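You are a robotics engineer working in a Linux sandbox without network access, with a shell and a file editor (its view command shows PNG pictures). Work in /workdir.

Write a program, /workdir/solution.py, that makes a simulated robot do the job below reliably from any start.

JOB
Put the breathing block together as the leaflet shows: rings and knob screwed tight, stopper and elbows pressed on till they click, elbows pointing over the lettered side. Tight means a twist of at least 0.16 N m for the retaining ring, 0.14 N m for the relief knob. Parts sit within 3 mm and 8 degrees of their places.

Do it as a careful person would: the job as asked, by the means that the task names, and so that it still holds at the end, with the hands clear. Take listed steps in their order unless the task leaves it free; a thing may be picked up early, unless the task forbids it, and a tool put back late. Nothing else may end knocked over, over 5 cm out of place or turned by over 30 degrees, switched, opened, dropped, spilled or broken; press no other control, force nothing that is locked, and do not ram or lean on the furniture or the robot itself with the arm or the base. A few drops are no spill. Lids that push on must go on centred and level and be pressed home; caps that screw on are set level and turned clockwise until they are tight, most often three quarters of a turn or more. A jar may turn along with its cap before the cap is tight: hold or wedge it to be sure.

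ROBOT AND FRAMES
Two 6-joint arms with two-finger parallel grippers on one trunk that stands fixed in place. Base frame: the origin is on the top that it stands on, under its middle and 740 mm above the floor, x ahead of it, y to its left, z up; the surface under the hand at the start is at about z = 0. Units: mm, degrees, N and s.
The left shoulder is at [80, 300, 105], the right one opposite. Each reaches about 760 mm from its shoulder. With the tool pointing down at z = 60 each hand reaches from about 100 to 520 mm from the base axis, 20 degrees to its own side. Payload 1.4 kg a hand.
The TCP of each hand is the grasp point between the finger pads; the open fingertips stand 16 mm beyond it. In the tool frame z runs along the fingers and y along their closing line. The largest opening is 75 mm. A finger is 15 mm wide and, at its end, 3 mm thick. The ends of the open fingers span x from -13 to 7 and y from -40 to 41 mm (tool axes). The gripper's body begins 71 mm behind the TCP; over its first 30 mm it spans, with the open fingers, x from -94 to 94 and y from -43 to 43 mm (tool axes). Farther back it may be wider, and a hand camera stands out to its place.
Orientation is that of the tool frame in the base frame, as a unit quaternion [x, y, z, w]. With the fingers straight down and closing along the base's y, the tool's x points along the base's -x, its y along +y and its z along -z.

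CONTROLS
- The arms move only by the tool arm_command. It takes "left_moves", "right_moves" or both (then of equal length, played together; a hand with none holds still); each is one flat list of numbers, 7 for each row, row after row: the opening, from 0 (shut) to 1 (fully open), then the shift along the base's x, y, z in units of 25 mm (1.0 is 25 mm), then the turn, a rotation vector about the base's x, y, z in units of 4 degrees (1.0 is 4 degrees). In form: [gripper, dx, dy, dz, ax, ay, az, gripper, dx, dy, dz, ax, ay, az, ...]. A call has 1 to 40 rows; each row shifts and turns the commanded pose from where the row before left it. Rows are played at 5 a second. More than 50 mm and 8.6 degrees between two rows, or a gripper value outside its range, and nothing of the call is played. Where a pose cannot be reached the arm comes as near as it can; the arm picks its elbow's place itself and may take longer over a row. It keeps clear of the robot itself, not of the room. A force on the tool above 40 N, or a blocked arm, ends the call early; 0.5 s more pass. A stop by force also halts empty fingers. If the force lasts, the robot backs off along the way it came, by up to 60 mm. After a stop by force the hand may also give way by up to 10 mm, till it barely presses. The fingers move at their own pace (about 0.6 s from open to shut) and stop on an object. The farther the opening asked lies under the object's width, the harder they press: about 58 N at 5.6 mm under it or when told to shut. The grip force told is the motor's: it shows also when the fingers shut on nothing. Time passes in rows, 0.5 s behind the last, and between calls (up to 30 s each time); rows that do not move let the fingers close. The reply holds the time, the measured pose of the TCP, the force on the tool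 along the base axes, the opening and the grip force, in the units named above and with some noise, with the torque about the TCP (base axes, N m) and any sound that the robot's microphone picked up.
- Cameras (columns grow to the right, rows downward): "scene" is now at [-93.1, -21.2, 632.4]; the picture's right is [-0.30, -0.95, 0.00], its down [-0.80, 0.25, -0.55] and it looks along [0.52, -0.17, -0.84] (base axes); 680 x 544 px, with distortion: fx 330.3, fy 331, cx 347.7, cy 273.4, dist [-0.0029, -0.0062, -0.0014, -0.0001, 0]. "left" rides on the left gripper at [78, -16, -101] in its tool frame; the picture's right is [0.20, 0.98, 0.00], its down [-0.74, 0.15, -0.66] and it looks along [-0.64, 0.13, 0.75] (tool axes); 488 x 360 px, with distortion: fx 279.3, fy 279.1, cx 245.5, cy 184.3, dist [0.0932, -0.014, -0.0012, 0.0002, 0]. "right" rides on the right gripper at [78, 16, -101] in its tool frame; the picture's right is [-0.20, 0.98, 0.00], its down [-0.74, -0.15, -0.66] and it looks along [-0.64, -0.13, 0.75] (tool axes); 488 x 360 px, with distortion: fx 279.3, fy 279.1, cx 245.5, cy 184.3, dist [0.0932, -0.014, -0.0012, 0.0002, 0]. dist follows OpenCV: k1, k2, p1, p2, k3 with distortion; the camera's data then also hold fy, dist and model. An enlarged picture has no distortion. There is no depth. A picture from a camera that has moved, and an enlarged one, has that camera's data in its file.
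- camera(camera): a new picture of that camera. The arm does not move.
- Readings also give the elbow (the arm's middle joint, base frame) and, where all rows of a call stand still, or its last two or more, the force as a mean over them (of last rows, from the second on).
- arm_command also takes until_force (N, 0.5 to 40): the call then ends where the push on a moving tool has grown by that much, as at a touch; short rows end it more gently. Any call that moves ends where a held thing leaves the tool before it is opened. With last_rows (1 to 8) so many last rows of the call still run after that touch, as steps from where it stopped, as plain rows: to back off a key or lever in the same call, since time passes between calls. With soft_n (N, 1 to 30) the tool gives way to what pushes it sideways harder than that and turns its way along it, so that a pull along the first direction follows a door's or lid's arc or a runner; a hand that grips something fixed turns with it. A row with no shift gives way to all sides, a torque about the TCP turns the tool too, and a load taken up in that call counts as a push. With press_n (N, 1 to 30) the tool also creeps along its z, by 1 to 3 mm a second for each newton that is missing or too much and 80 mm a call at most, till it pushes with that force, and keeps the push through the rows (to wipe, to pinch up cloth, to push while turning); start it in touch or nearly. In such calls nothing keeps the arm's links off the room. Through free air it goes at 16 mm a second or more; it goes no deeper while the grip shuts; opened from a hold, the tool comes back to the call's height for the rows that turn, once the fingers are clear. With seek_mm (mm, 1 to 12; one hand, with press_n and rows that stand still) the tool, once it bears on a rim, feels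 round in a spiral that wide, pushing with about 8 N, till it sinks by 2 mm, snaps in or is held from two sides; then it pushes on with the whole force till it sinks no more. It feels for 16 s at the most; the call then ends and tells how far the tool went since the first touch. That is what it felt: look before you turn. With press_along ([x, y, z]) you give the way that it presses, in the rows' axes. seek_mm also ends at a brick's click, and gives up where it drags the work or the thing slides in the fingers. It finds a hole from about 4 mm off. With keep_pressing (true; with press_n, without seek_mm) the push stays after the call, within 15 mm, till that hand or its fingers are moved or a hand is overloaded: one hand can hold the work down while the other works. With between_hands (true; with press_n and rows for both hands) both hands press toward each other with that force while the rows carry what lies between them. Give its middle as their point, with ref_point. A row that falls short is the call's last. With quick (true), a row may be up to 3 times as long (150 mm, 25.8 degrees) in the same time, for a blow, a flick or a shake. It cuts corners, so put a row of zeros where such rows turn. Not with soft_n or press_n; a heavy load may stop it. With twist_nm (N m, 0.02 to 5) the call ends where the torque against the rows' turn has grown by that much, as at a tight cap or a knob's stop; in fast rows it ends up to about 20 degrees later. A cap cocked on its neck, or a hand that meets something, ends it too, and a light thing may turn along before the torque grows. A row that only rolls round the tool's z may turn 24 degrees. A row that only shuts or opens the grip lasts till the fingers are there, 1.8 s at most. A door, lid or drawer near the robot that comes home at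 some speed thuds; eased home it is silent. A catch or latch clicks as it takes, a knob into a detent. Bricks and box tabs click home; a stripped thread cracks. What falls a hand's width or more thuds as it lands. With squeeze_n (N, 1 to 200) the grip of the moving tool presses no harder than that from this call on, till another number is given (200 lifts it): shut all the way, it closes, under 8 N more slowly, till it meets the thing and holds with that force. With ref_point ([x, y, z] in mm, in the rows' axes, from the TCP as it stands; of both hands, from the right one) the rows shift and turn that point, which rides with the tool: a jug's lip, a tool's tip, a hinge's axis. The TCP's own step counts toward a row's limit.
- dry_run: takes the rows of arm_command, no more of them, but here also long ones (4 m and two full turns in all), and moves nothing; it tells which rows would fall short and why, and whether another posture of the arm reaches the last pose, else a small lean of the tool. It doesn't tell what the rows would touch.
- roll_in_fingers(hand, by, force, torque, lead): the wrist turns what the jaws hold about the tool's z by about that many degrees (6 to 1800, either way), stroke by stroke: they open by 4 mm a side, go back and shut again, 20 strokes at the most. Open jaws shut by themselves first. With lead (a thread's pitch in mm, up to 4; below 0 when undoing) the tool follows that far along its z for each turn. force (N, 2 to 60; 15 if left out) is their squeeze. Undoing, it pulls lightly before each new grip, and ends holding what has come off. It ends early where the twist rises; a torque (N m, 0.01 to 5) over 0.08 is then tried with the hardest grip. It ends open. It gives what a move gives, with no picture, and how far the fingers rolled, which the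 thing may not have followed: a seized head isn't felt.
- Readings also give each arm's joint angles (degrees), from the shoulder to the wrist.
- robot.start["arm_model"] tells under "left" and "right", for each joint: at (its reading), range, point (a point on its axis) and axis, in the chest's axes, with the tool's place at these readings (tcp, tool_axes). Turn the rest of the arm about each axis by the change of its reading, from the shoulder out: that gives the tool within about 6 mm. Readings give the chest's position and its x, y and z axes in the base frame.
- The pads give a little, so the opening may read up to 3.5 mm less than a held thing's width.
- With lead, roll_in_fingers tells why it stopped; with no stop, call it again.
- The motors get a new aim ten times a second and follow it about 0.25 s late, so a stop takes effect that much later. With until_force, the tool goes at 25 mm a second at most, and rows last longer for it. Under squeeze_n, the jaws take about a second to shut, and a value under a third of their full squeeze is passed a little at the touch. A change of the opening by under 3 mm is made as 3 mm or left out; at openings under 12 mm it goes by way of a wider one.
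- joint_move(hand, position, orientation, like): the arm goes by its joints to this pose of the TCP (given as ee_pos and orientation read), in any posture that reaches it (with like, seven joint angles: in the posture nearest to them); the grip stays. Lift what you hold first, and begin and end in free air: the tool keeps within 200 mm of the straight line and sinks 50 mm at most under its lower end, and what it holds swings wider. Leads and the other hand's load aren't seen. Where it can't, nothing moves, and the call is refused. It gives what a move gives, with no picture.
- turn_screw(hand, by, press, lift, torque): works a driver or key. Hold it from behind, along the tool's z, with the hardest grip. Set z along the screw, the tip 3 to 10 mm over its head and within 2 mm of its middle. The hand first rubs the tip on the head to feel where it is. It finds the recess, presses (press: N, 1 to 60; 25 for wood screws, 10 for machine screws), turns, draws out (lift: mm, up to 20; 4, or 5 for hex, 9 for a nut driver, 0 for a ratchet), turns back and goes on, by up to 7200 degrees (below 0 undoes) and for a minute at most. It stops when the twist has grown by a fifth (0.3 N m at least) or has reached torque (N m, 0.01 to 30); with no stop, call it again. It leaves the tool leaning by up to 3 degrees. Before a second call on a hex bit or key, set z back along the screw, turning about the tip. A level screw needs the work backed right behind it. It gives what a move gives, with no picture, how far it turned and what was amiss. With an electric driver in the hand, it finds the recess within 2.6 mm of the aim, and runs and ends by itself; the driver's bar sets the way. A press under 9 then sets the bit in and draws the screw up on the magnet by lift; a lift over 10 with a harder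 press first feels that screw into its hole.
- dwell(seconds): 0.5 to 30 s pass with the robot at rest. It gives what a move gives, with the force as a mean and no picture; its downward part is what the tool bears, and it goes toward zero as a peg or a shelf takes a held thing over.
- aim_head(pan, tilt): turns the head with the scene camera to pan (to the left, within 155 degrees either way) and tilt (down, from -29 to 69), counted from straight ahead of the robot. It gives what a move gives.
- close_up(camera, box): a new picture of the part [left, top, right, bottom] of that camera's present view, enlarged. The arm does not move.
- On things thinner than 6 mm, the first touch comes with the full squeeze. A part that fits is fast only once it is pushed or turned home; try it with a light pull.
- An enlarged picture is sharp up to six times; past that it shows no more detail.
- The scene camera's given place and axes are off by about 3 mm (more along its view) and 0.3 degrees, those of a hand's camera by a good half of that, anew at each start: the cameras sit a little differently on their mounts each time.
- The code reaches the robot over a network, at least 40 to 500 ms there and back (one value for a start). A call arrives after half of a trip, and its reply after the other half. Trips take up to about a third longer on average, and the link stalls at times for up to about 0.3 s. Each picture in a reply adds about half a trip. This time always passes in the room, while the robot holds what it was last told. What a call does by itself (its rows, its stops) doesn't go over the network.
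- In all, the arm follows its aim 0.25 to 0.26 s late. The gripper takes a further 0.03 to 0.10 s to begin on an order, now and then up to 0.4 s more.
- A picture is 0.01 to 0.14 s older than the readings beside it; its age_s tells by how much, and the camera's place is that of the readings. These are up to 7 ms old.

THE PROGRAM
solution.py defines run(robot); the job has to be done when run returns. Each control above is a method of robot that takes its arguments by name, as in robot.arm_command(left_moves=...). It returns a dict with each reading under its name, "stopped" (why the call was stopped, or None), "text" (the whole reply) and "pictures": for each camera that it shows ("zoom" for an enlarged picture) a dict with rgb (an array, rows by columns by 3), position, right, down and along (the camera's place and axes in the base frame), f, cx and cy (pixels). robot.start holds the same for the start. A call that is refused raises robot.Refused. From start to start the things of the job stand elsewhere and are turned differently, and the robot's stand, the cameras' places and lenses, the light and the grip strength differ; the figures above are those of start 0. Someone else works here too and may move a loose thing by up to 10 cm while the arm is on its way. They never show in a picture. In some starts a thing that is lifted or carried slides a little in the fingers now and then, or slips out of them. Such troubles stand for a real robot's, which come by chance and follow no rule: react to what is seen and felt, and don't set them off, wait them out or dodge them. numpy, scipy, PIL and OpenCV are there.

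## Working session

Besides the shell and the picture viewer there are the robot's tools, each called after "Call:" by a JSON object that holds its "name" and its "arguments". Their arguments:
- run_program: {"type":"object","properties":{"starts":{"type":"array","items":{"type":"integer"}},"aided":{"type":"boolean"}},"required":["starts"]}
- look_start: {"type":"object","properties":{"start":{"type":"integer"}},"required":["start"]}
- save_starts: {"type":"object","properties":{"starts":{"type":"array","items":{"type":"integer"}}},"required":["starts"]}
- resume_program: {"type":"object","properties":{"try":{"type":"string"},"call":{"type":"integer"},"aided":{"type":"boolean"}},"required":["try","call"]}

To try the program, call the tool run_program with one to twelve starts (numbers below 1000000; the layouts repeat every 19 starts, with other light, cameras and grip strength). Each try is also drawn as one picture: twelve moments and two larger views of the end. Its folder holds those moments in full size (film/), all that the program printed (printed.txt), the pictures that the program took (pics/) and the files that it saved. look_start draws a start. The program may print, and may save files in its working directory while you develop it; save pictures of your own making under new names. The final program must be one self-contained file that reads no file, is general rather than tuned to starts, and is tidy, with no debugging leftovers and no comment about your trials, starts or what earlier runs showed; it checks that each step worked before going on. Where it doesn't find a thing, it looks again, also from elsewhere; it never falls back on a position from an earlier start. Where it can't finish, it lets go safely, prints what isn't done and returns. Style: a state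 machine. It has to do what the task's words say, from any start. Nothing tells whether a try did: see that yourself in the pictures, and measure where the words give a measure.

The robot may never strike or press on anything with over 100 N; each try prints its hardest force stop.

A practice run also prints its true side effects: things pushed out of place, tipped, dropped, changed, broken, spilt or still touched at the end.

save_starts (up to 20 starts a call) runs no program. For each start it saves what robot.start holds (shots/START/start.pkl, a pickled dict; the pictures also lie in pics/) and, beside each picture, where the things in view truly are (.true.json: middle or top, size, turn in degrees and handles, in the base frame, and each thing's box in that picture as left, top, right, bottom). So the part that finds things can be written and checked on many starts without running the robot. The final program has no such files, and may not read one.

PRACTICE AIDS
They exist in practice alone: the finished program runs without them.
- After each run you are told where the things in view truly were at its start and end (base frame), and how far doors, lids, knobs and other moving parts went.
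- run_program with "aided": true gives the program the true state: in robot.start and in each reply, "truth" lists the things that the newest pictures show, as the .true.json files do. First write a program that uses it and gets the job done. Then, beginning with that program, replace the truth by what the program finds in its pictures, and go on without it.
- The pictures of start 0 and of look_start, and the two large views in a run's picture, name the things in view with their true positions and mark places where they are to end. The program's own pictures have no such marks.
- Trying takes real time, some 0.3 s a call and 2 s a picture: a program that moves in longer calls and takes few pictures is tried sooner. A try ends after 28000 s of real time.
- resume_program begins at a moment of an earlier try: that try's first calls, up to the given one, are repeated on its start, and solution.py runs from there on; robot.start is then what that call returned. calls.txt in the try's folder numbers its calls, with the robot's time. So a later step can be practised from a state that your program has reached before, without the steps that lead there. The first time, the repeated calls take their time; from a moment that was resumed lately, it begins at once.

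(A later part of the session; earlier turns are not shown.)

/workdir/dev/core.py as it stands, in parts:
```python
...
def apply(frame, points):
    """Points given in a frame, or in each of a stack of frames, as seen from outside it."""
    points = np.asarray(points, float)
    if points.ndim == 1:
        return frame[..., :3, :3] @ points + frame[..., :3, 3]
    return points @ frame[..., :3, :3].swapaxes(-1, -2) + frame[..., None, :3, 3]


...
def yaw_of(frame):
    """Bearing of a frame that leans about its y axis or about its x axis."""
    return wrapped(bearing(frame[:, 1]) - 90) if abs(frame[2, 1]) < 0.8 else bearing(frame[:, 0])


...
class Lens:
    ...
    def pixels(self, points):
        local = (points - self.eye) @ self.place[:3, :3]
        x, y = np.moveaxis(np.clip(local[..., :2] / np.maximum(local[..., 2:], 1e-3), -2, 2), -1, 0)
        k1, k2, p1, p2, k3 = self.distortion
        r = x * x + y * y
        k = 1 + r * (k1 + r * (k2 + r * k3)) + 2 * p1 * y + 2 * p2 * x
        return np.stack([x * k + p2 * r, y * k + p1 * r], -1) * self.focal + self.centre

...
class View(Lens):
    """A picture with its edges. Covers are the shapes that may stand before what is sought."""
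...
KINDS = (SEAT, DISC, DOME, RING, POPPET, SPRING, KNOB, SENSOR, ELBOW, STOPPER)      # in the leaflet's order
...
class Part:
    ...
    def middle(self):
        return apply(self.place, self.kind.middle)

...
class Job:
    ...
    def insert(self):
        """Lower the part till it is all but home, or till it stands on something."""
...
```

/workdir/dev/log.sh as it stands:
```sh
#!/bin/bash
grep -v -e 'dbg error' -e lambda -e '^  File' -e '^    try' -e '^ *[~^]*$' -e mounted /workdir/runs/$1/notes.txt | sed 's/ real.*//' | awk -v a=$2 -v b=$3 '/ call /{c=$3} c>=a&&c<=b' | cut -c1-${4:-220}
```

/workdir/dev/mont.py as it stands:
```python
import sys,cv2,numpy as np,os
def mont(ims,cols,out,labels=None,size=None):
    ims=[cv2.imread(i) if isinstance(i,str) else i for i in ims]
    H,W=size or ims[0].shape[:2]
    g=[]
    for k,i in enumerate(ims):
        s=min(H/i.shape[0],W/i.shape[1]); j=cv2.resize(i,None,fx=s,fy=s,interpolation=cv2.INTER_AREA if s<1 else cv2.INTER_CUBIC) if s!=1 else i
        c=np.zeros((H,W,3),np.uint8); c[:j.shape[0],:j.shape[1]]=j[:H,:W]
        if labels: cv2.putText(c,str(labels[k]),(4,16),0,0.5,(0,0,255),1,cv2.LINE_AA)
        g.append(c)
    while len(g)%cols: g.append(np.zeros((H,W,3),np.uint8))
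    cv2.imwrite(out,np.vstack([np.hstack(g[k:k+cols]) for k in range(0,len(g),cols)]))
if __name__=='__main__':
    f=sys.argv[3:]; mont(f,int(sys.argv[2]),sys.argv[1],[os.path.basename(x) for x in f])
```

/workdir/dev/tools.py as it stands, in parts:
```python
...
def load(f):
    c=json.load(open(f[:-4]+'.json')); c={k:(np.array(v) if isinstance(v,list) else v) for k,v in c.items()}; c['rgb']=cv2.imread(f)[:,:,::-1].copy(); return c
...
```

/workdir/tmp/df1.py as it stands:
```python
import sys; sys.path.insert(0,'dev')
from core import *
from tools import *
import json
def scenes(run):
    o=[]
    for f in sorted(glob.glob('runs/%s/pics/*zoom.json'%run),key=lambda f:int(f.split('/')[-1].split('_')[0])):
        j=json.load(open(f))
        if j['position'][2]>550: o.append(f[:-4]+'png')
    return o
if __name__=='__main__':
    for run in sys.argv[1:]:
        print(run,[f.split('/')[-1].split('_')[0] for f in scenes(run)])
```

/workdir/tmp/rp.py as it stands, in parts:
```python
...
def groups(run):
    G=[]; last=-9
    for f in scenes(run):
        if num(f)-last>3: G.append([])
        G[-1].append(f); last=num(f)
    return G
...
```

```bash
cd /workdir && awk 'NR>1400' runs/032_start105/notes.txt | grep -n -m1 "PLAN port stopper"; awk '/PLAN port stopper/{f=1} f' runs/032_start105/notes.txt | grep -v "^  recon\|^CHOOSE\|^SURVEY\|^RECOVER" | sed 's/ real.*//' | cut -c1-190 | head -110
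```

```text
54:  PLAN port stopper right cost 15.83 at [374.2 -301.6 11.9] turn 180 tilt 30.00 None lean 59.37 [300.0 -440.0 18.5] 0.00
  PLAN port stopper right cost 15.83 at [374.2 -301.6 11.9] turn 180 tilt 30.00 None lean 59.37 [300.0 -440.0 18.5] 0.00
APPROACH call 1406 t 3029.30
  part 0.82 [-2.2 -0.1 -0.8 -0.9 0.5 -0.8] #313
  part 0.73 [-0.9 -0.0 -0.0 -0.0 0.0 -0.3] #314
GRASP call 1411 t 3045.90
    miss [0.0 0.2 0.3] z 26.07 F [-1.9 0.1 0.8] w 36.40  
    miss [-1.7 1.7 6.0] z 16.62 F [-6.4 -1.6 23.3] w 36.20  
>> GRASP: the fingers met something beside the port stopper
    miss [0.0 5.2 0.6] z 178.04 F [3.9 2.9 -2.2] w 36.40  
  mounted hose elbow 1.13 [-0.5 -0.4 -0.0 0.1 -0.0 -1.0]
  mounted hose elbow 1.06 [-0.6 0.3 -0.1 0.1 -0.1 1.5]
  block [321.0 -133.2] -91.71 2 True views 3 weak [('port stopper', 0.94, 59, None)] lack []
  PLAN port stopper right cost 16.03 at [374.1 -301.7 11.9] turn 180 tilt 27.50 None lean 58.55 [300.0 -440.0 18.5] 0.00
APPROACH call 1421 t 3063.00
  part 0.74 [-2.3 -0.1 -0.7 -0.0 -0.2 -1.1] #315
  part 0.64 [-0.5 0.1 0.3 0.2 -0.2 0.0] #316
GRASP call 1426 t 3079.80
    miss [-0.2 1.0 -0.3] z 25.25 F [-0.1 -0.1 1.1] w 36.40  
    miss [-0.6 1.7 5.6] z 16.00 F [-5.8 -1.3 22.9] w 36.20  
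>> GRASP: the fingers met something beside the port stopper
    miss [0.8 4.8 0.8] z 178.22 F [-1.3 -0.7 1.2] w 36.40  
  mounted hose elbow 1.14 [-0.5 -0.4 -0.0 0.1 -0.0 -1.0]
  mounted hose elbow 1.04 [-0.6 0.3 -0.1 0.1 -0.1 1.4]
  block [321.0 -133.3] -91.70 2 True views 3 weak [('port stopper', 0.97, 59, None)] lack []
  PLAN port stopper right cost 17.11 at [374.2 -301.6 12.0] turn 180 tilt 25.00 None lean 58.99 [300.0 -440.0 18.5] 0.00
APPROACH call 1436 t 3096.80
  part 0.80 [-2.1 -0.7 0.0 -0.2 0.0 -0.8] #317
  part 0.67 [-0.8 -0.0 -0.3 -0.1 0.1 -0.2] #318
GRASP call 1441 t 3113.30
    miss [0.2 0.8 0.7] z 26.19 F [0.4 0.0 1.3] w 36.40  
    miss [-1.5 1.6 6.0] z 16.34 F [-5.1 -1.0 21.8] w 36.20  
>> GRASP: the fingers met something beside the port stopper
    miss [-1.5 1.8 3.7] z 181.17 F [0.5 0.1 0.8] w 36.40  
  mounted hose elbow 1.14 [-0.6 -0.4 -0.0 0.1 -0.0 -1.0]
  mounted hose elbow 1.06 [-0.6 0.3 -0.1 0.1 -0.1 1.5]
  block [321.0 -133.2] -91.70 2 True views 3 weak [('port stopper', 0.98, 59, None)] lack []
  PLAN port stopper right cost 18.30 at [374.2 -301.7 11.9] turn 180 tilt 25.00 None lean 58.81 [300.0 -440.0 18.5] 0.00
APPROACH call 1451 t 3130.40
  part 0.79 [-2.7 0.3 -0.6 -0.1 0.0 -0.4] #319
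  part 0.67 [0.1 0.2 -0.0 -0.1 0.0 -0.5] #320
GRASP call 1456 t 3147.10
    miss [-0.2 0.4 -0.8] z 24.30 F [-0.6 0.8 0.6] w 36.40  
    miss [-1.8 0.6 4.7] z 14.65 F [-5.3 -1.1 23.8] w 36.20  
>> GRASP: the fingers met something beside the port stopper
  mounted hose elbow 1.14 [-0.5 -0.4 -0.0 0.1 -0.0 -1.0]
  mounted hose elbow 1.06 [-0.5 0.3 -0.1 0.1 -0.1 1.4]
  block [321.0 -133.2] -91.70 2 True views 3 weak [('port stopper', 0.95, 59, None)] lack []
  PLAN port stopper right cost 18.93 at [374.1 -301.6 11.9] turn 180 tilt 22.50 None lean 58.81 [340.0 -500.0 18.5] 0.00
APPROACH call 1466 t 3164.10
  part 0.75 [-2.3 0.0 -0.4 -0.2 0.1 -0.3] #321
  part 0.68 [-0.4 -0.4 -0.1 -0.1 0.1 -0.5] #322
GRASP call 1471 t 3180.70
    miss [-0.7 0.8 0.3] z 25.27 F [-1.0 0.4 0.9] w 36.40  
    miss [-2.0 1.3 5.5] z 15.35 F [-5.9 0.1 24.5] w 36.20  
>> GRASP: the fingers met something beside the port stopper
  mounted hose elbow 1.14 [-0.5 -0.4 -0.0 0.1 -0.0 -1.0]
  mounted hose elbow 1.05 [-0.5 0.3 -0.1 0.1 -0.1 1.4]
  block [321.0 -133.2] -91.70 2 True views 3 weak [('port stopper', 0.95, 59, None)] lack []
  PLAN port stopper right cost 19.08 at [374.2 -301.7 11.9] turn 180 tilt 27.50 None lean 58.70 [340.0 -500.0 18.5] 0.00
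APPROACH call 1481 t 3197.70
  part 0.72 [-2.3 0.4 -0.4 0.0 -0.3 -1.5] #323
  part 0.67 [0.6 -0.3 0.9 0.0 -0.0 0.8] #324
GRASP call 1486 t 3214.30
    miss [0.5 0.5 0.3] z 26.73 F [0.0 0.2 2.0] w 36.40  
    miss [-2.0 1.0 5.4] z 16.65 F [-5.5 -1.3 22.1] w 36.20  
>> GRASP: the fingers met something beside the port stopper
    miss [-1.9 1.7 3.5] z 181.04 F [0.2 0.8 0.9] w 36.40  
  mounted hose elbow 1.14 [-0.5 -0.4 -0.0 0.1 -0.0 -1.0]
  mounted hose elbow 1.06 [-0.6 0.3 -0.1 0.1 -0.1 1.4]
  block [321.0 -133.2] -91.71 2 True views 3 weak [('port stopper', 0.99, 59, None)] lack []
  PLAN port stopper right cost 18.59 at [374.2 -301.6 11.9] turn 180 tilt 25.00 None lean 59.06 [300.0 -440.0 18.5] 0.00
APPROACH call 1496 t 3231.40
  part 0.79 [-2.3 -1.0 -0.5 -0.3 0.1 -0.6] #325
  part 0.66 [-0.6 0.4 -0.0 -0.1 0.1 -0.1] #326
GRASP call 1501 t 3247.80
    miss [0.5 -0.3 -0.5] z 24.76 F [-0.5 0.4 1.1] w 36.40  
    miss [-1.7 0.8 4.7] z 14.72 F [-6.4 -1.4 24.2] w 36.20  
>> GRASP: the fingers met something beside the port stopper
  mounted hose elbow 1.14 [-0.5 -0.4 -0.0 0.1 -0.0 -1.0]
  mounted hose elbow 1.05 [-0.5 0.3 -0.1 0.1 -0.1 1.6]
  block [321.0 -133.2] -91.70 2 True views 3 weak [('port stopper', 0.97, 59, None)] lack []
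  PLAN port stopper right cost 18.05 at [374.2 -301.7 11.9] turn 180 tilt 25.00 None lean 58.79 [300.0 -440.0 18.5] 0.00
APPROACH call 1511 t 3264.80
  part 0.77 [-2.0 0.2 0.2 0.0 -0.1 -0.5] #327
  part 0.70 [-0.9 -0.4 -0.6 0.0 -0.0 -0.7] #328
GRASP call 1516 t 3281.40
    miss [0.9 0.9 0.2] z 25.49 F [-0.8 0.2 1.3] w 36.40  
    miss [-1.5 2.1 4.9] z 14.97 F [-6.4 -1.2 23.8] w 36.20  
>> GRASP: the fingers met something beside the port stopper
  mounted hose elbow 1.14 [-0.5 -0.4 -0.0 0.1 -0.0 -1.0]
  mounted hose elbow 1.05 [-0.6 0.3 -0.1 0.1 -0.1 1.5]
  block [321.0 -133.3] -91.71 2 True views 3 weak [('port stopper', 1.0, 59, None)] lack []
  PLAN port stopper right cost 20.46 at [374.2 -301.6 12.0] turn 180 tilt 25.00 None lean 59.04 [300.0 -440.0 18.5] 0.00
APPROACH call 1526 t 3298.40
  part 0.80 [-2.0 -0.8 -0.8 -0.3 0.1 -0.8] #329
  part 0.68 [-0.7 0.8 0.5 -0.0 0.0 -0.1] #330
GRASP call 1531 t 3315.00
    miss [0.2 0.1 0.0] z 25.48 F [-0.8 0.5 1.2] w 36.40  
    miss [-0.9 0.6 5.9] z 16.24 F [-5.8 -1.2 23.1] w 36.20  
>> GRASP: the fingers met something beside the port stopper
    miss [-0.6 5.6 1.3] z 178.77 F [0.8 0.5 1.7] w 36.40  
  mounted hose elbow 1.14 [-0.5 -0.4 -0.0 0.1 -0.0 -0.9]
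  mounted hose elbow 1.05 [-0.5 0.3 -0.1 0.1 -0.1 1.4]
  block [321.0 -133.2] -91.70 2 True views 3 weak [('port stopper', 0.99, 59, None)] lack []
  PLAN port stopper right cost 19.80 at [374.2 -301.7 11.9] turn 180 tilt 22.50 None lean 58.85 [300.0 -440.0 18.5] 0.00
APPROACH call 1541 t 3332.00
  part 0.76 [-2.0 0.6 -0.4 -0.1 0.1 -0.2] #331
  part 0.67 [-0.9 -0.1 -0.2 -0.1 0.1 -0.4] #332
GRASP call 1546 t 3348.60
    miss [1.1 0.8 0.6] z 25.46 F [-0.2 -1.2 1.3] w 36.40  
```

```bash
cd /workdir && cat > tmp/v1.py <<'EOF'
import sys; sys.path.insert(0,'dev'); sys.path.insert(0,'tmp')
from rp import *
def scene_crop(run,i,p,k=3,size=(488,360)):
    G=groups(run); vs=[View(load(f)) for f in G[i]]; v=min(vs,key=lambda v:abs(v.pixels(np.array(p,float))/v.size-.5).max())
    im=cv2.resize(v.picture['rgb'][...,::-1],None,fx=k,fy=k,interpolation=cv2.INTER_CUBIC); x,y=v.pixels(np.array(p,float))*k
    return cv2.getRectSubPix(im,size,(float(x),float(y)))
if __name__=='__main__':
    run=sys.argv[1]; p=eval(sys.argv[2]); ims=[scene_crop(run,int(i),p) for i in sys.argv[3].split(',')]+[cv2.resize(cv2.imread('runs/%s/ov/%03d.jpg'%(run,int(n))),(488,360)) for n in sys.argv[4:]]
    ims+=[0*ims[0]]*(-len(ims)%3); cv2.imwrite('tmp/m.png',np.vstack([np.hstack(ims[k:k+3]) for k in range(0,len(ims),3)]))
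EOF
python3 tmp/v1.py 032_start105 "(374,-301,12)" -1 313 314; python3 - <<'EOF'
import sys; sys.path.insert(0,'/workdir/dev'); sys.path.insert(0,'/workdir/tmp')
from core import *; import pickle
B=pickle.load(open('/workdir/runs/032_start105/bench.pkl','rb'))
for i in (0,-1):
    b=B[i]; s=[Part(KINDS[k],P,m) for k,P,m,p in b[3] if k==9][0]; print(s.middle.round(1),s.lean,yaw_of(s.place),s.merit,[ (apply(inv(t),s.middle).round(1),round(yaw_of(t))) for t in b[1]])
EOF
```

```text
[ 356.9 -289.5   13. ] 90.26488281500083 83.4313692042823 0.8922177687702075 [(array([-443.4, -155.6,   13. ]), 68), (array([154.8, -39.7,  13. ]), 83)]
[ 374.3 -301.7   11.9] 58.818997198015936 -126.79123565231265 0.9771108940178505 [(array([-448.3, -176.3,   11.9]), 68), (array([144.7, -58.4,  11.9]), 83)]
```

View /workdir/tmp/m.png

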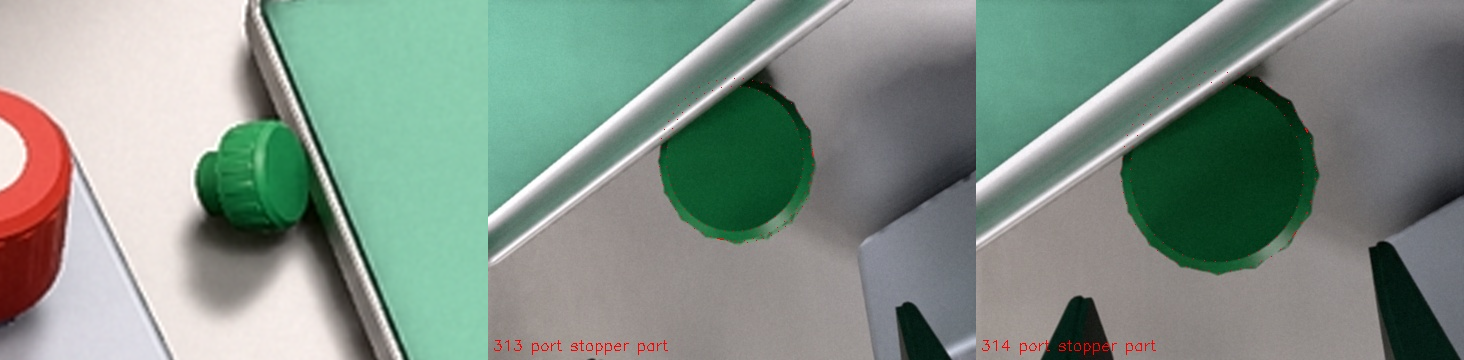

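```bash
cd /workdir && cat > dev/tail.sh <<'EOF'
#!/bin/bash
# tail.sh RUN "kind" : log from the injection of a kind to its give-up
awk -v k="$2" '$0 ~ "INJECT "k{f=1} f{print} $0 ~ "GIVEUP "k{exit}' runs/$1/notes.txt | grep -v "^CHOOSE\|^SURVEY\|^RECOVER\|mounted\|^APPROACH\|^GRASP\|^  block.*foot" | awk '/^  recon/{r=$0; next} /^  part/{if(r)print r} /miss/{m=$0; r=""; next} /^>>/{if(m)print m} {r=""; m=""; print}' | sed 's/ real.*//; s/  block .*weak/  weak/; s/relief //g; s/retaining //g; s/port stopper/stopper/g; s/valve //g' | cut -c1-${3:-150}
EOF
chmod +x dev/tail.sh; dev/tail.sh 032_start110 "relief knob" | head -60; python3 tmp/v1.py 032_start110 "(347,-68,30)" -1
```

```text
>> INJECT knob [282.4 -542.5 126.8]
>> CARRY: dropped
  weak [] lack []
  PLAN knob right cost 8.20 at [348.1 -577.5 16.0] turn 220 tilt -7.50 lean 0.00
  part 0.67 [2.0 -1.6 7.1 -0.7 -0.2 -0.0] #245
>> APPROACH: the knob is not where it was
  weak [('knob', 1.12, 180, None)] lack []
  PLAN knob right cost 49.57 at [346.3 -575.5 15.9] turn 110 tilt 55.00 None lean 179.90 [180.0 -560.0 29.9] 90.00
  part 1.04 [1.4 -2.1 3.0 -0.1 -0.0 0.0] #246
  part 0.67 [-0.8 1.7 0.3 -0.4 0.2 -0.0] #247
LIFT call 953 t 2029.20
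  held 1.33 1.15 1.33 1.11 [-1.6 -0.4 0.2 0.4 -0.1 0.0] w 42.10 #248
SET_DOWN call 955 t 2030.80
  held 1.27 1.26 1.27 1.09 [0.2 0.3 -0.0 -0.0 -0.0 0.0] w 42.10 #249
    miss [2.7 -2.7 1.5] z 68.11 F [0.6 -0.4 -2.1] w 53.00  
>> The knob is put down for a new grip.
  weak [] lack []
  PLAN knob right cost 16.54 at [178.6 -548.2 30.1] turn 310 tilt 50.00 None lean 0.00 [180.0 -560.0 23.9] 0.00
  part 1.28 [2.0 -4.3 3.2 0.5 -0.9 1.6] #250
  part 1.20 [-0.4 0.8 -0.2 0.1 -0.1 0.1] #251
    miss [-1.0 0.1 -0.6] z 28.93 F [0.1 -1.5 1.1] w 51.20  
>> GRASP: the fingers are 51 mm apart, which does not fit the knob
  weak [] lack []
  PLAN knob right cost 16.34 at [177.1 -547.9 29.9] turn 120 tilt -35.00 None lean 0.00 [160.0 -640.0 23.9] 0.00
  part 1.18 [2.5 -3.5 3.4 -0.0 0.0 1.0] #252
  part 1.09 [-0.9 -0.5 0.2 -0.0 0.0 -0.2] #253
    miss [0.7 -1.7 -0.3] z 30.79 F [0.0 0.2 1.9] w 51.00  
>> GRASP: the fingers are 51 mm apart, which does not fit the knob
  weak [] lack []
  PLAN knob right cost 16.02 at [178.0 -548.4 29.9] turn 310 tilt 52.50 None lean 0.00 [180.0 -560.0 23.9] 0.00
  part 1.27 [0.2 -4.6 3.9 -0.0 0.1 0.7] #254
  part 1.21 [0.6 0.9 -0.4 -0.0 0.0 0.2] #255
    miss [-0.8 -0.5 0.7] z 30.63 F [-0.4 1.0 2.0] w 51.00  
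>> GRASP: the fingers are 51 mm apart, which does not fit the knob
  weak [] lack []
  PLAN knob right cost 16.07 at [176.6 -547.9 29.9] turn 310 tilt 52.50 None lean 0.00 [180.0 -560.0 23.9] 0.00
  part 1.26 [0.7 -4.4 3.4 -0.0 0.1 0.8] #256
  part 1.20 [0.2 0.4 0.2 0.0 -0.0 0.0] #257
    miss [0.5 0.1 -0.5] z 29.52 F [-0.5 0.8 1.7] w 51.00  
>> GRASP: the fingers are 51 mm apart, which does not fit the knob
  weak [] lack []
  PLAN knob right cost 11.63 at [176.5 -546.4 29.9] turn 0 tilt 10.00 None lean 0.00 [340.0 -60.0 23.9] 0.00
  part 0.96 [2.3 -5.6 3.9 -0.4 0.7 -0.2] #258
  part 0.96 [0.3 0.5 0.3 -0.0 0.0 0.1] #259
    miss [1.4 -0.1 -0.7] z 25.82 F [0.8 -2.1 -0.3] w 31.20  
>> GRASP: the fingers are 31 mm apart, which does not fit the knob
  weak [] lack []
  PLAN knob right cost 12.41 at [175.9 -547.3 29.9] turn 0 tilt 22.50 None lean 0.00 [340.0 -60.0 23.9] 0.00
  part 1.00 [1.7 -3.9 4.1 -0.2 0.5 -0.0] #260
  part 1.00 [-0.5 -1.0 0.5 -0.0 0.1 -0.1] #261
    miss [-0.3 0.2 -1.8] z 25.13 F [0.2 0.7 0.1] w 30.90  
>> GRASP: the fingers are 31 mm apart, which does not fit the knob
  weak [] lack []
  PLAN knob right cost 6.55 at [172.6 -548.6 29.9] turn 0 tilt 5.00 None lean 0.00 PINCH 53.97
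PINCH call 1070 t 2217.10
SET_DOWN call 1077 t 2236.00
    miss [-0.4 1.4 0.6] z 74.27 F [0.4 1.6 -2.0] w 52.50  
>> The knob is put down for a new grip.
  weak [] lack []
  PLAN knob right cost 12.11 at [344.8 -60.0 30.0] turn 0 tilt 25.00 None lean 0.00 [180.0 -560.0 23.9] 0.00
```

```bash
cd /workdir && dev/tail.sh 032_start99 "relief knob" | grep "PLAN\|>>" | head -9; echo; dev/tail.sh 032_start113 "retaining ring" | grep "PLAN\|>>\|weak" | head -50
```

```text
>> INJECT knob [328.7 -231.8 191.7]
>> CARRY: dropped
  PLAN knob right cost 5.80 at [406.1 -116.3 16.3] turn 90 tilt 15.00 lean 0.00
>> APPROACH: the knob is not where it was
  PLAN knob right cost 49.16 at [404.2 -115.8 16.2] turn 250 tilt 55.00 None lean -179.83 [280.0 -260.0 29.9] 90.00
>> The knob is put down for a new grip.
  PLAN knob right cost 11.28 at [287.8 -261.6 30.4] turn 0 tilt 2.50 None lean 0.00 [340.0 -300.0 23.9] 0.00
>> GRASP: the fingers are 31 mm apart, which does not fit the knob
  PLAN knob right cost 11.78 at [277.5 -260.1 30.1] turn 0 tilt 2.50 None lean 0.00 [380.0 -360.0 23.9] 0.00

>> INJECT ring [379.4 -88.1 121.9]
>> CARRY: dropped
  weak [('ring', 1.12, 180, None)] lack []
  PLAN ring right cost 60.04 at [441.3 -77.3 8.1] turn 190 tilt 30.00 None lean 179.94 [360.0 -380.0 36.0] 90.00
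>> The ring is put down for a new grip.
  weak [] lack []
  PLAN ring right cost 3.81 at [353.4 -383.9 16.5] turn 0 tilt 5.00 INSP lean 0.00
>> APPROACH: the ring is not where it was
  weak [('ring', 1.34, -180, None)] lack []
  PLAN ring right cost 51.26 at [353.0 -383.5 16.2] turn 180 tilt 45.00 None lean -179.78 [360.0 -380.0 36.0] 90.00
>> The ring is put down for a new grip.
  weak [] lack []
  PLAN ring right cost 4.00 at [348.2 -386.8 16.5] turn 340 tilt 5.00 INSP lean 0.00
>> APPROACH: the ring is not where it was
  weak [('ring', 1.34, -180, None)] lack []
  PLAN ring right cost 10.09 at [347.8 -386.4 16.2] turn 190 tilt 5.00 None lean -179.78 PINCH 66.94
>> The ring is put down for a new grip.
  weak [('ring', 1.21, 180, None)] lack []
  PLAN ring right cost 53.85 at [144.6 -103.4 8.2] turn 130 tilt 50.00 None lean 179.64 [360.0 -380.0 36.0] 90.00
>> SET_DOWN: stopped in row 24 (right hand): the held thing left the tool; the commanded pose is now the measured one
>> The ring is put down for a new grip.
  weak [] lack []
  PLAN ring right cost 3.82 at [314.2 -424.4 16.5] turn 330 tilt 5.00 INSP lean 0.00
>> APPROACH: the ring is not where it was
  weak [('ring', 1.32, -180, None)] lack []
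  PLAN ring right cost 51.93 at [313.9 -424.1 16.2] turn 170 tilt 45.00 None lean -179.78 [360.0 -380.0 36.0] 90.00
>> The ring is put down for a new grip.
  weak [] lack []
  PLAN ring right cost 4.08 at [346.1 -390.0 16.5] turn 330 tilt 5.00 INSP lean 0.00
>> APPROACH: the ring is not where it was
  weak [('ring', 1.34, -180, None)] lack []
  PLAN ring right cost 52.16 at [345.7 -389.7 16.2] turn 200 tilt 47.50 None lean -179.77 [360.0 -380.0 36.0] 90.00
>> The ring is put down for a new grip.
  weak [] lack []
  PLAN ring right cost 4.88 at [343.7 -392.6 16.5] turn 340 tilt 5.00 INSP lean 0.00
>> APPROACH: the ring is not where it was
  weak [('ring', 1.3, -180, None)] lack []
  PLAN ring right cost 11.08 at [343.3 -392.2 16.2] turn 230 tilt 15.00 None lean -179.81 PINCH 66.90
>> The ring is put down for a new grip.
  weak [('ring', 1.23, 180, None)] lack []
  PLAN ring right cost 53.02 at [136.9 -100.2 8.7] turn 140 tilt 45.00 None lean 179.57 [360.0 -380.0 36.0] 90.00
>> The ring is put down for a new grip.
  weak [('ring', 1.32, 180, None)] lack []
>> GIVEUP ring
```

```bash
cd /workdir && dev/tail.sh 032_start100 "port stopper" 260 | head -34; grep -B8 -m2 "steps farther" runs/032*/notes.txt | cut -c1-200 | sed 's/runs.032_//; s/.notes.txt//' | head -24
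```

```text
>> INJECT stopper [171.0 -0.4 190.4]
    miss [0.2 -0.6 -0.7] z 195.38 F [-1.3 -1.5 -2.1] w 38.70  thud
>> CARRY: dropped
  weak [('stopper', 0.69, 90, None)] lack []
  PLAN stopper right cost 20.51 at [-1.3 -179.4 13.0] turn 160 tilt -32.50 None lean 89.99 PINCH 49.81
PINCH call 1366 t 2978.80
>> TEXT right hand out of reach, approached as far as the arm can: row 1 (row 1: the arm would meet the robot's body; short by 8.0 mm and 1.0 degrees)
    miss [-0.2 -0.1 -0.0] z 54.49 F [-0.7 0.2 1.7] w 49.90 the arm fell short 
>> PINCH: the arm fell short
  weak [('stopper', 0.7, 90, None)] lack []
SEARCH call 1379 t 3025.70
  PLAN stopper right cost 21.86 at [-1.3 -179.4 13.0] turn 160 tilt -32.50 None lean 89.87 PINCH 38.81
PINCH call 1434 t 3252.50
>> TEXT right hand out of reach, approached as far as the arm can: row 1 (row 1: the arm would meet the robot's body; short by 5.0 mm and 1.0 degrees)
    miss [0.2 0.1 0.0] z 53.01 F [-0.4 0.1 1.4] w 39.00 the arm fell short 
>> PINCH: the arm fell short
  weak [('stopper', 0.37, 0, None)] lack []
  PLAN stopper right cost 18.76 at [-5.8 -180.6 12.4] turn 10 tilt -35.00 None lean 0.00 PINCH 48.61
PINCH call 1447 t 3276.90
>> TEXT right hand out of reach, approached as far as the arm can: row 1 (row 1: the arm would meet the robot's body; short by 3.0 mm and 0.0 degrees)
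    miss [0.1 0.0 0.0] z 55.64 F [2.9 2.8 1.6] w 49.00 the arm fell short 
>> PINCH: the arm fell short
  weak [('stopper', 0.7, 90, None)] lack []
  PLAN stopper right cost 24.31 at [-1.4 -179.3 13.0] turn 160 tilt -35.00 None lean 90.01 PINCH 49.81
PINCH call 1460 t 3317.90
>> TEXT right hand out of reach, approached as far as the arm can: row 1 (row 1: the arm would meet the robot's body; short by 7.0 mm and 1.0 degrees)
    miss [-0.1 -0.0 -0.0] z 55.00 F [2.8 3.2 1.8] w 48.90 the arm fell short 
>> PINCH: the arm fell short
  weak [('stopper', 0.33, 0, None)] lack []
  PLAN stopper right cost 14.31 at [-3.3 -182.4 12.2] turn 280 tilt -37.50 None lean 0.00 [320.0 -280.0 18.5] 0.00
  recon stopper 0.33 0.86 [0.7 -180.7 13.1] 89.63 #360
  part 0.28 [-0.2 -0.3 1.3 3.4 3.5 -13.7] #361
>> APPROACH: the stopper is not where it was
  weak [('stopper', 0.86, 90, None)] lack []
start105-RELEASE call 628 t 1368.30 real 1893 cpu 218 mb 358
start105-    miss [12.4 -14.0 -0.5] z 98.43 F [-4.1 4.4 -1.8] w 65.00  
start105-CHECK call 630 t 1372.40 real 1896 cpu 218 mb 358
start105-  block 0.40 [1.4 -1.8 -0.4 -0.2 0.3 -0.3] foot  #146
start105-  check retaining ring 0.89 [1.3 -1.4 2.2 -0.6 -0.1 0.0] #147
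start105->> CHECK: the retaining ring does not sit right on the INSP valve port
start105-RECOVER call 632 t 1372.40 real 1898 cpu 219 mb 358
start105-SURVEY call 632 t 1372.40 real 1898 cpu 219 mb 358
start105:    miss [-2.9 3.1 -1.8] z 98.43 F [-4.1 4.4 -1.8] w 65.00 row 3 steps farther than a row can; nothing moved 
start105:>> SURVEY: row 3 steps farther than a row can; nothing moved
--
start108->> INJECT port stopper [283.6 82.5 111.6]
start108-    miss [11.7 22.1 3.2] z 138.93 F [-3.2 -5.3 -0.9] w 38.80  
start108-    miss [9.7 18.6 -1.6] z 133.97 F [0.4 0.2 -2.0] w 0.00  thud, thud
start108->> CARRY: dropped
start108-RECOVER call 1265 t 2279.00 real 3007 cpu 397 mb 345
start108-    miss [9.7 18.6 -1.6] z 133.97 F [-0.3 1.3 -1.2] w 0.00  
start108-    miss [11.3 22.0 3.0] z 138.75 F [-2.6 -4.9 -2.3] w 35.00  
start108-SURVEY call 1267 t 2281.20 real 3009 cpu 397 mb 345
start108:    miss [-1.7 -2.1 -1.2] z 138.75 F [-2.6 -4.9 -2.3] w 35.00 row 3 steps farther than a row can; nothing moved 
start108:>> SURVEY: row 3 steps farther than a row can; nothing moved
--
start110-    miss [0.5 -0.0 -19.0] z 83.00 F [-2.3 4.3 -1.2] w 48.10  
start110-    miss [1.1 -0.0 -15.9] z 86.13 F [-1.8 2.9 -0.2] w 48.10  
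```

```bash
cd /workdir && dev/log.sh 032_start105 596 640 170 | tail -32; dev/log.sh 032_start108 1256 1266 200 | tail -14; grep -B16 -A3 "steps farther" runs/032_start110/notes.txt | sed 's/ real.*//' | cut -c1-200 | head -44
```

```text
RELEASE call 628 t 1368.30
    miss [12.4 -14.0 -0.5] z 98.43 F [-4.1 4.4 -1.8] w 65.00  
CHECK call 630 t 1372.40
  block 0.40 [1.4 -1.8 -0.4 -0.2 0.3 -0.3] foot  #146
  check retaining ring 0.89 [1.3 -1.4 2.2 -0.6 -0.1 0.0] #147
>> CHECK: the retaining ring does not sit right on the INSP valve port
RECOVER call 632 t 1372.40
SURVEY call 632 t 1372.40
    miss [-2.9 3.1 -1.8] z 98.43 F [-4.1 4.4 -1.8] w 65.00 row 3 steps farther than a row can; nothing moved 
>> SURVEY: row 3 steps farther than a row can; nothing moved
RECOVER call 633 t 1372.40
SURVEY call 633 t 1372.40
  recon valve dome 0.45 0.50 [319.9 -124.7 87.7] 99.15 #148
  recon valve dome 0.36 0.57 [482.0 253.6 26.6] 0.00 #149
  recon valve dome 0.33 0.33 [331.4 -279.4 20.8] 99.62 #150
  recon valve dome 1.00 0.07 [282.2 -439.7 32.9] 79.07 #151
  recon valve dome 1.00 0.08 [371.8 201.9 30.0] 171.78 #152
  recon valve dome 1.00 0.68 [332.0 -50.5 97.3] 129.90 #153
  recon valve dome 1.00 0.16 [370.7 -515.2 32.3] 131.73 #154
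  recon valve dome 1.00 0.17 [310.2 70.3 32.9] 70.42 #155
  block [319.9 -133.4] -91.10 2 True views 3 weak [('port stopper', 0.85, 90, None), ('valve dome', 0.77, 0, 'INSP valve')] lack []
CHOOSE call 640 t 1387.40
  PLAN retaining ring right cost 20.07 at [350.3 -51.4 57.1] turn 130 tilt 10.00 INSP valve lean 0.00
APPROACH call 640 t 1387.40
  part 0.80 [2.8 -1.9 -1.6 0.4 -0.1 0.0] #156
  part 0.75 [-0.8 -0.1 -0.1 0.1 0.1 -0.0] #157
LIFT call 1259 t 2266.30
  held 0.84 0.49 0.84 0.50 [-0.2 -0.2 0.3 -0.2 0.2 -0.0] w 25.10 #279
CARRY call 1261 t 2267.80
>> INJECT port stopper [283.6 82.5 111.6]
    miss [11.7 22.1 3.2] z 138.93 F [-3.2 -5.3 -0.9] w 38.80  
    miss [9.7 18.6 -1.6] z 133.97 F [0.4 0.2 -2.0] w 0.00  thud, thud
>> CARRY: dropped
RECOVER call 1265 t 2279.00
    miss [9.7 18.6 -1.6] z 133.97 F [-0.3 1.3 -1.2] w 0.00  
    miss [11.3 22.0 3.0] z 138.75 F [-2.6 -4.9 -2.3] w 35.00  
CHOOSE call 105 t 230.10
  PLAN valve seat left cost 47.94 at [261.0 -316.0 74.8] turn 240 tilt 60.00 None lean 161.80 [260.0 -80.0 24.1] 99.41
APPROACH call 105 t 230.10
    miss [-3.1 2.7 -5.3] z 120.90 F [-1.3 0.4 0.4] w 59.00  
  part 0.31 [-7.7 -3.6 -8.2 0.9 -0.4 0.0] #23
    miss [0.9 3.9 -14.2] z 87.80 F [-0.1 -1.6 2.1] w 48.10  
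    miss [1.2 1.0 -16.9] z 85.10 F [-2.4 2.7 0.3] w 48.10  
    miss [0.3 3.6 -22.5] z 79.37 F [1.1 -3.6 -1.2] w 48.10  
    miss [0.5 -0.0 -19.0] z 83.00 F [-2.3 4.3 -1.2] w 48.10  
    miss [1.1 -0.0 -15.9] z 86.13 F [-1.8 2.9 -0.2] w 48.10  
  recon valve seat 0.81 0.23 [67.5 -1188.1 26.9] 69.94 #24
  part 0.18 [0.7 3.2 -4.2 0.0 -0.2 0.0] #25
>> APPROACH: the valve seat is not where it was
RECOVER call 115 t 256.90
    miss [-1.7 4.1 -20.8] z 101.52 F [1.5 -5.1 -1.3] w 48.10  
SURVEY call 116 t 265.40
    miss [1.2 -4.1 -3.0] z 101.52 F [1.5 -5.1 -1.3] w 48.10 row 3 steps farther than a row can; nothing moved 
>> SURVEY: row 3 steps farther than a row can; nothing moved
RECOVER call 117 t 265.40
SURVEY call 117 t 265.40
    miss [-7.4 3.3 6.6] z 176.45 F [-0.3 -0.2 1.2] w 48.10  
```

```bash
cd /workdir && n=$(grep -n "RELEASE call 628" runs/032_start105/notes.txt | cut -d: -f1); sed -n "$((n-66)),$((n))p" runs/032_start105/notes.txt | sed 's/ real.*//' | cut -c1-130; grep -c TEXT runs/032*/notes.txt
```

```text
    [0.5 0.7 77.4] F [3.0 -4.2 0.5] M 0.02 spin 130 w 54.80  
    [1.0 1.0 78.0] F [0.7 -0.7 -0.7] M -0.01 spin 130 w 54.80  
  held 1.15 1.15 1.15 0.48 [-0.0 -0.0 0.0 -0.0 0.0 0.0] w 54.80 #142
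  block 0.39 [-0.0 -1.2 1.1 -0.0 -0.2 0.0] foot [-0.2 1.0 77.0] #143
    [0.3 0.3 76.1] F [3.9 -4.3 1.4] M -0.01 spin 130 w 54.80  
  held 1.14 1.14 1.14 0.50 [0.0 0.0 -0.0 -0.0 -0.0 0.0] w 54.80 #144
  block 0.39 [-0.9 -0.4 -0.2 0.1 -0.1 -0.1] foot [-0.2 1.3 76.2] #145
INSERT call 572 t 1226.30
    [-0.7 0.1 70.4] F [3.8 -4.4 1.2] M -0.01 spin 130 w 54.80  
    [-0.7 0.0 64.2] F [3.7 -3.5 0.6] M -0.04 spin 130 w 54.80  
    [-0.8 -0.6 60.5] F [3.3 -4.0 1.1] M -0.01 spin 130 w 54.80  
    [-0.5 0.4 55.2] F [3.1 -4.0 1.1] M 0.00 spin 130 w 54.80  
SCREW call 576 t 1234.80
    [0.1 0.2 54.8] F [2.1 -3.2 0.5] M -0.05 spin 130 w 54.60  
    [0.8 0.9 53.5] F [-1.1 1.0 -5.2] M 0.06 spin 130 w 54.20  
    [0.4 1.3 52.3] F [-3.1 1.9 -3.3] M 0.06 spin 60 w 54.00  
    [-1.2 -0.4 52.5] F [1.2 -1.8 0.3] M 0.02 spin -9 w 66.00  
    [-0.9 -0.4 55.8] F [-1.7 3.7 -1.2] M -0.03 spin -9 w 66.00  
    [-1.0 -0.5 55.8] F [-1.6 3.6 -1.1] M -0.03 spin 130 w 66.00  
    [-1.3 -0.1 54.4] F [-1.7 3.2 -0.7] M -0.02 spin 130 w 66.00  
    [-0.2 0.1 54.6] F [2.3 -2.0 5.3] M -0.04 spin 130 w 54.80  
    [1.5 0.0 53.7] F [-0.2 1.1 3.6] M 0.07 spin 130 w 54.80  
    [1.1 0.9 52.5] F [-1.0 -0.1 4.0] M 0.10 spin 60 w 54.80  
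    [0.1 -0.3 49.9] F [-3.7 4.5 -1.7] M 0.03 spin -9 w 65.80  
    [0.4 0.6 52.4] F [-2.5 3.6 -0.9] M -0.05 spin -9 w 65.80  
    [-0.3 0.5 52.3] F [0.3 -0.1 -0.4] M -0.02 spin 130 w 55.00  
    [2.0 0.3 51.5] F [-0.8 2.1 1.0] M 0.06 spin 130 w 55.00  
    [1.2 0.6 50.2] F [-2.3 1.5 2.8] M 0.06 spin 60 w 55.00  
    [0.6 -0.0 48.9] F [-2.9 3.4 -0.2] M 0.06 spin -9 w 65.00  
    [0.6 0.6 51.1] F [-2.8 3.5 0.8] M -0.04 spin -9 w 65.00  
    [-0.4 0.3 51.2] F [-0.2 -1.2 0.1] M -0.04 spin 130 w 53.60  
    [1.3 1.0 50.3] F [0.4 0.1 5.4] M 0.07 spin 130 w 53.60  
    [1.7 -0.0 49.2] F [-1.2 1.1 3.0] M 0.05 spin 60 w 53.60  
    [0.4 -0.7 48.2] F [-2.7 1.7 -0.7] M 0.04 spin -9 w 65.60  
    [1.1 0.6 49.9] F [-2.4 3.8 -1.7] M -0.07 spin -9 w 65.60  
    [0.0 0.2 49.7] F [-2.2 4.3 0.0] M -0.04 spin 130 w 55.00  
    [1.5 0.6 49.2] F [-1.7 3.8 0.7] M 0.08 spin 130 w 55.00  
    [1.4 0.7 48.1] F [-2.9 1.3 2.5] M 0.11 spin 60 w 55.20  
    [0.5 0.8 47.3] F [-0.6 0.4 1.1] M 0.00 spin -9 w 65.00  
    [0.4 0.6 49.4] F [-1.3 2.2 -0.2] M -0.05 spin -9 w 65.00  
    [-0.4 -0.1 47.4] F [-0.9 2.6 -0.1] M -0.02 spin 130 w 54.80  
    [0.5 0.7 46.9] F [0.0 2.1 -0.2] M 0.06 spin 130 w 54.80  
    [0.8 0.5 45.7] F [-1.0 0.5 0.7] M 0.07 spin 60 w 54.60  
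    [-0.3 0.6 45.8] F [-2.0 0.7 1.1] M 0.03 spin -9 w 65.60  
    [-0.0 -0.0 48.4] F [-2.0 3.9 -1.9] M -0.06 spin -9 w 65.60  
    [-0.1 -0.5 48.5] F [-1.3 1.3 1.9] M -0.04 spin 130 w 54.40  
    [1.0 0.3 47.6] F [-3.1 3.0 2.2] M 0.08 spin 130 w 54.20  
    [1.0 1.1 46.5] F [-1.6 0.8 3.0] M 0.07 spin 60 w 54.20  
    [-0.3 -0.7 44.9] F [-4.4 2.5 -1.1] M 0.01 spin -9 w 65.20  
    [-0.6 -0.0 46.5] F [-2.5 3.6 -1.4] M -0.02 spin -9 w 65.20  
    [-0.2 0.0 46.5] F [2.2 -2.1 3.1] M -0.05 spin 130 w 55.20  
    [1.5 -0.1 46.3] F [1.8 -0.8 5.5] M 0.07 spin 130 w 55.20  
    [1.0 0.7 46.1] F [-1.7 4.4 -0.3] M 0.06 spin 69 w 55.20  
    [1.0 0.8 46.1] F [-2.4 2.8 0.1] M 0.09 spin 63 w 55.20  
    [1.8 0.2 45.8] F [-1.2 2.7 1.1] M 0.09 spin 57 w 55.20  
    [1.9 0.0 45.7] F [-2.1 3.1 1.7] M 0.12 spin 51 w 55.20  
    [1.9 0.0 45.5] F [-1.8 2.8 1.7] M 0.07 spin 45 w 55.20  
    [2.3 -0.3 45.6] F [-0.7 2.4 0.3] M 0.06 spin 39 w 55.20  
    [2.1 0.1 45.4] F [-1.2 2.5 3.0] M 0.10 spin 33 w 55.20  
    [2.1 0.1 45.6] F [-0.3 1.2 0.9] M 0.09 spin 27 w 55.20  
    [1.9 -0.0 45.3] F [0.2 1.0 1.9] M 0.08 spin 21 w 55.20  
    [1.9 0.1 45.2] F [-1.3 1.8 2.0] M 0.06 spin 15 w 55.20  
    [1.8 0.1 45.2] F [-1.5 1.0 1.9] M 0.08 spin 9 w 55.20  
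    [1.8 -0.0 45.1] F [-1.3 1.2 2.0] M 0.03 spin 3 w 55.20  
    [1.0 0.3 45.1] F [0.6 -1.2 4.8] M 0.60 spin -1 w 55.20  
>> The retaining ring reads 0.60 N m after 1118 degrees.
RELEASE call 628 t 1368.30
runs/032_start100/notes.txt:8
runs/032_start105/notes.txt:0
runs/032_start108/notes.txt:0
runs/032_start110/notes.txt:0
runs/032_start113/notes.txt:0
runs/032_start96/notes.txt:0
runs/032_start97/notes.txt:1
runs/032_start99/notes.txt:0
```

```bash
cd /workdir && awk '/INJECT retaining/{f=1} f' runs/032_start113/notes.txt | sed 's/ real.*//' | grep -v recon | sed -n 8,36p | cut -c1-150; n=$(awk '/INJECT retaining/{f=1} f' runs/032_start113/notes.txt | grep "^  held" | head -4 | sed 's/.*#//' | tr '\n' ' '); echo $n; python3 dev/mont.py tmp/m.png 4 $(for i in $n; do printf "runs/032_start113/ov/%03d.jpg " $i; done)
```

```text
SURVEY call 598 t 1190.90
    miss [1.9 4.5 0.8] z 175.99 F [-1.0 -0.3 1.1] w 64.60  
  mounted valve dome 1.18 [-0.3 0.4 -0.1 -0.1 -0.0 -0.0]
  block [334.7 -141.5] -78.49 2 True views 3 weak [('retaining ring', 1.12, 180, None)] lack []
CHOOSE call 605 t 1202.80
  PLAN retaining ring right cost 60.04 at [441.3 -77.3 8.1] turn 190 tilt 30.00 None lean 179.94 [360.0 -380.0 36.0] 90.00
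APPROACH call 605 t 1202.80
  part 0.97 [1.0 -2.1 -0.2 -0.2 0.0 -0.0] #138
  part 0.98 [-0.9 0.7 -0.2 0.0 0.2 0.0] #139
GRASP call 609 t 1227.30
    miss [-0.3 -0.9 -0.1] z 13.62 F [-0.5 -0.6 0.5] w 66.70  
    miss [0.2 -0.5 0.1] z 10.66 F [-0.4 0.3 0.8] w 66.70  
    miss [-0.2 -0.2 0.2] z 7.77 F [0.4 0.0 1.3] w 66.70  
    miss [-0.3 0.1 -0.3] z 7.21 F [-2.1 -0.6 1.6] w 55.00  
LIFT call 613 t 1232.80
  held 1.09 0.31 1.09 0.25 [0.2 -0.4 0.1 0.2 -0.2 -0.0] w 55.00 #140
SET_DOWN call 615 t 1234.60
    miss [-0.5 0.7 -0.0] z 44.10 F [0.8 -0.1 0.1] w 55.00  
  held 0.96 0.30 0.96 0.25 [0.1 0.0 -0.0 0.0 0.1 0.0] w 55.00 #141
    miss [1.1 -0.4 1.2] z 37.36 F [-0.6 0.3 0.2] w 55.00  
    miss [0.5 -0.1 -0.2] z 33.96 F [-0.3 0.1 1.8] w 55.00  
    miss [0.7 -0.1 0.1] z 32.70 F [-0.3 0.9 -0.3] w 55.00  
    miss [0.3 0.1 0.2] z 31.32 F [0.6 -0.9 1.6] w 55.00  
    miss [0.5 -0.1 0.3] z 29.92 F [0.8 0.5 1.0] w 55.00  
    miss [0.4 0.0 1.4] z 29.51 F [0.2 0.0 2.0] w 55.00  
    miss [-1.0 0.3 1.6] z 28.22 F [-0.1 -0.2 4.0] w 55.00  
    miss [-0.8 0.5 -0.5] z 26.16 F [-2.2 0.2 0.0] w 64.90  
    miss [-0.5 0.3 -0.5] z 60.84 F [0.5 -1.0 -1.6] w 64.90  
>> The retaining ring is put down for a new grip.
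140 141 145 146
```

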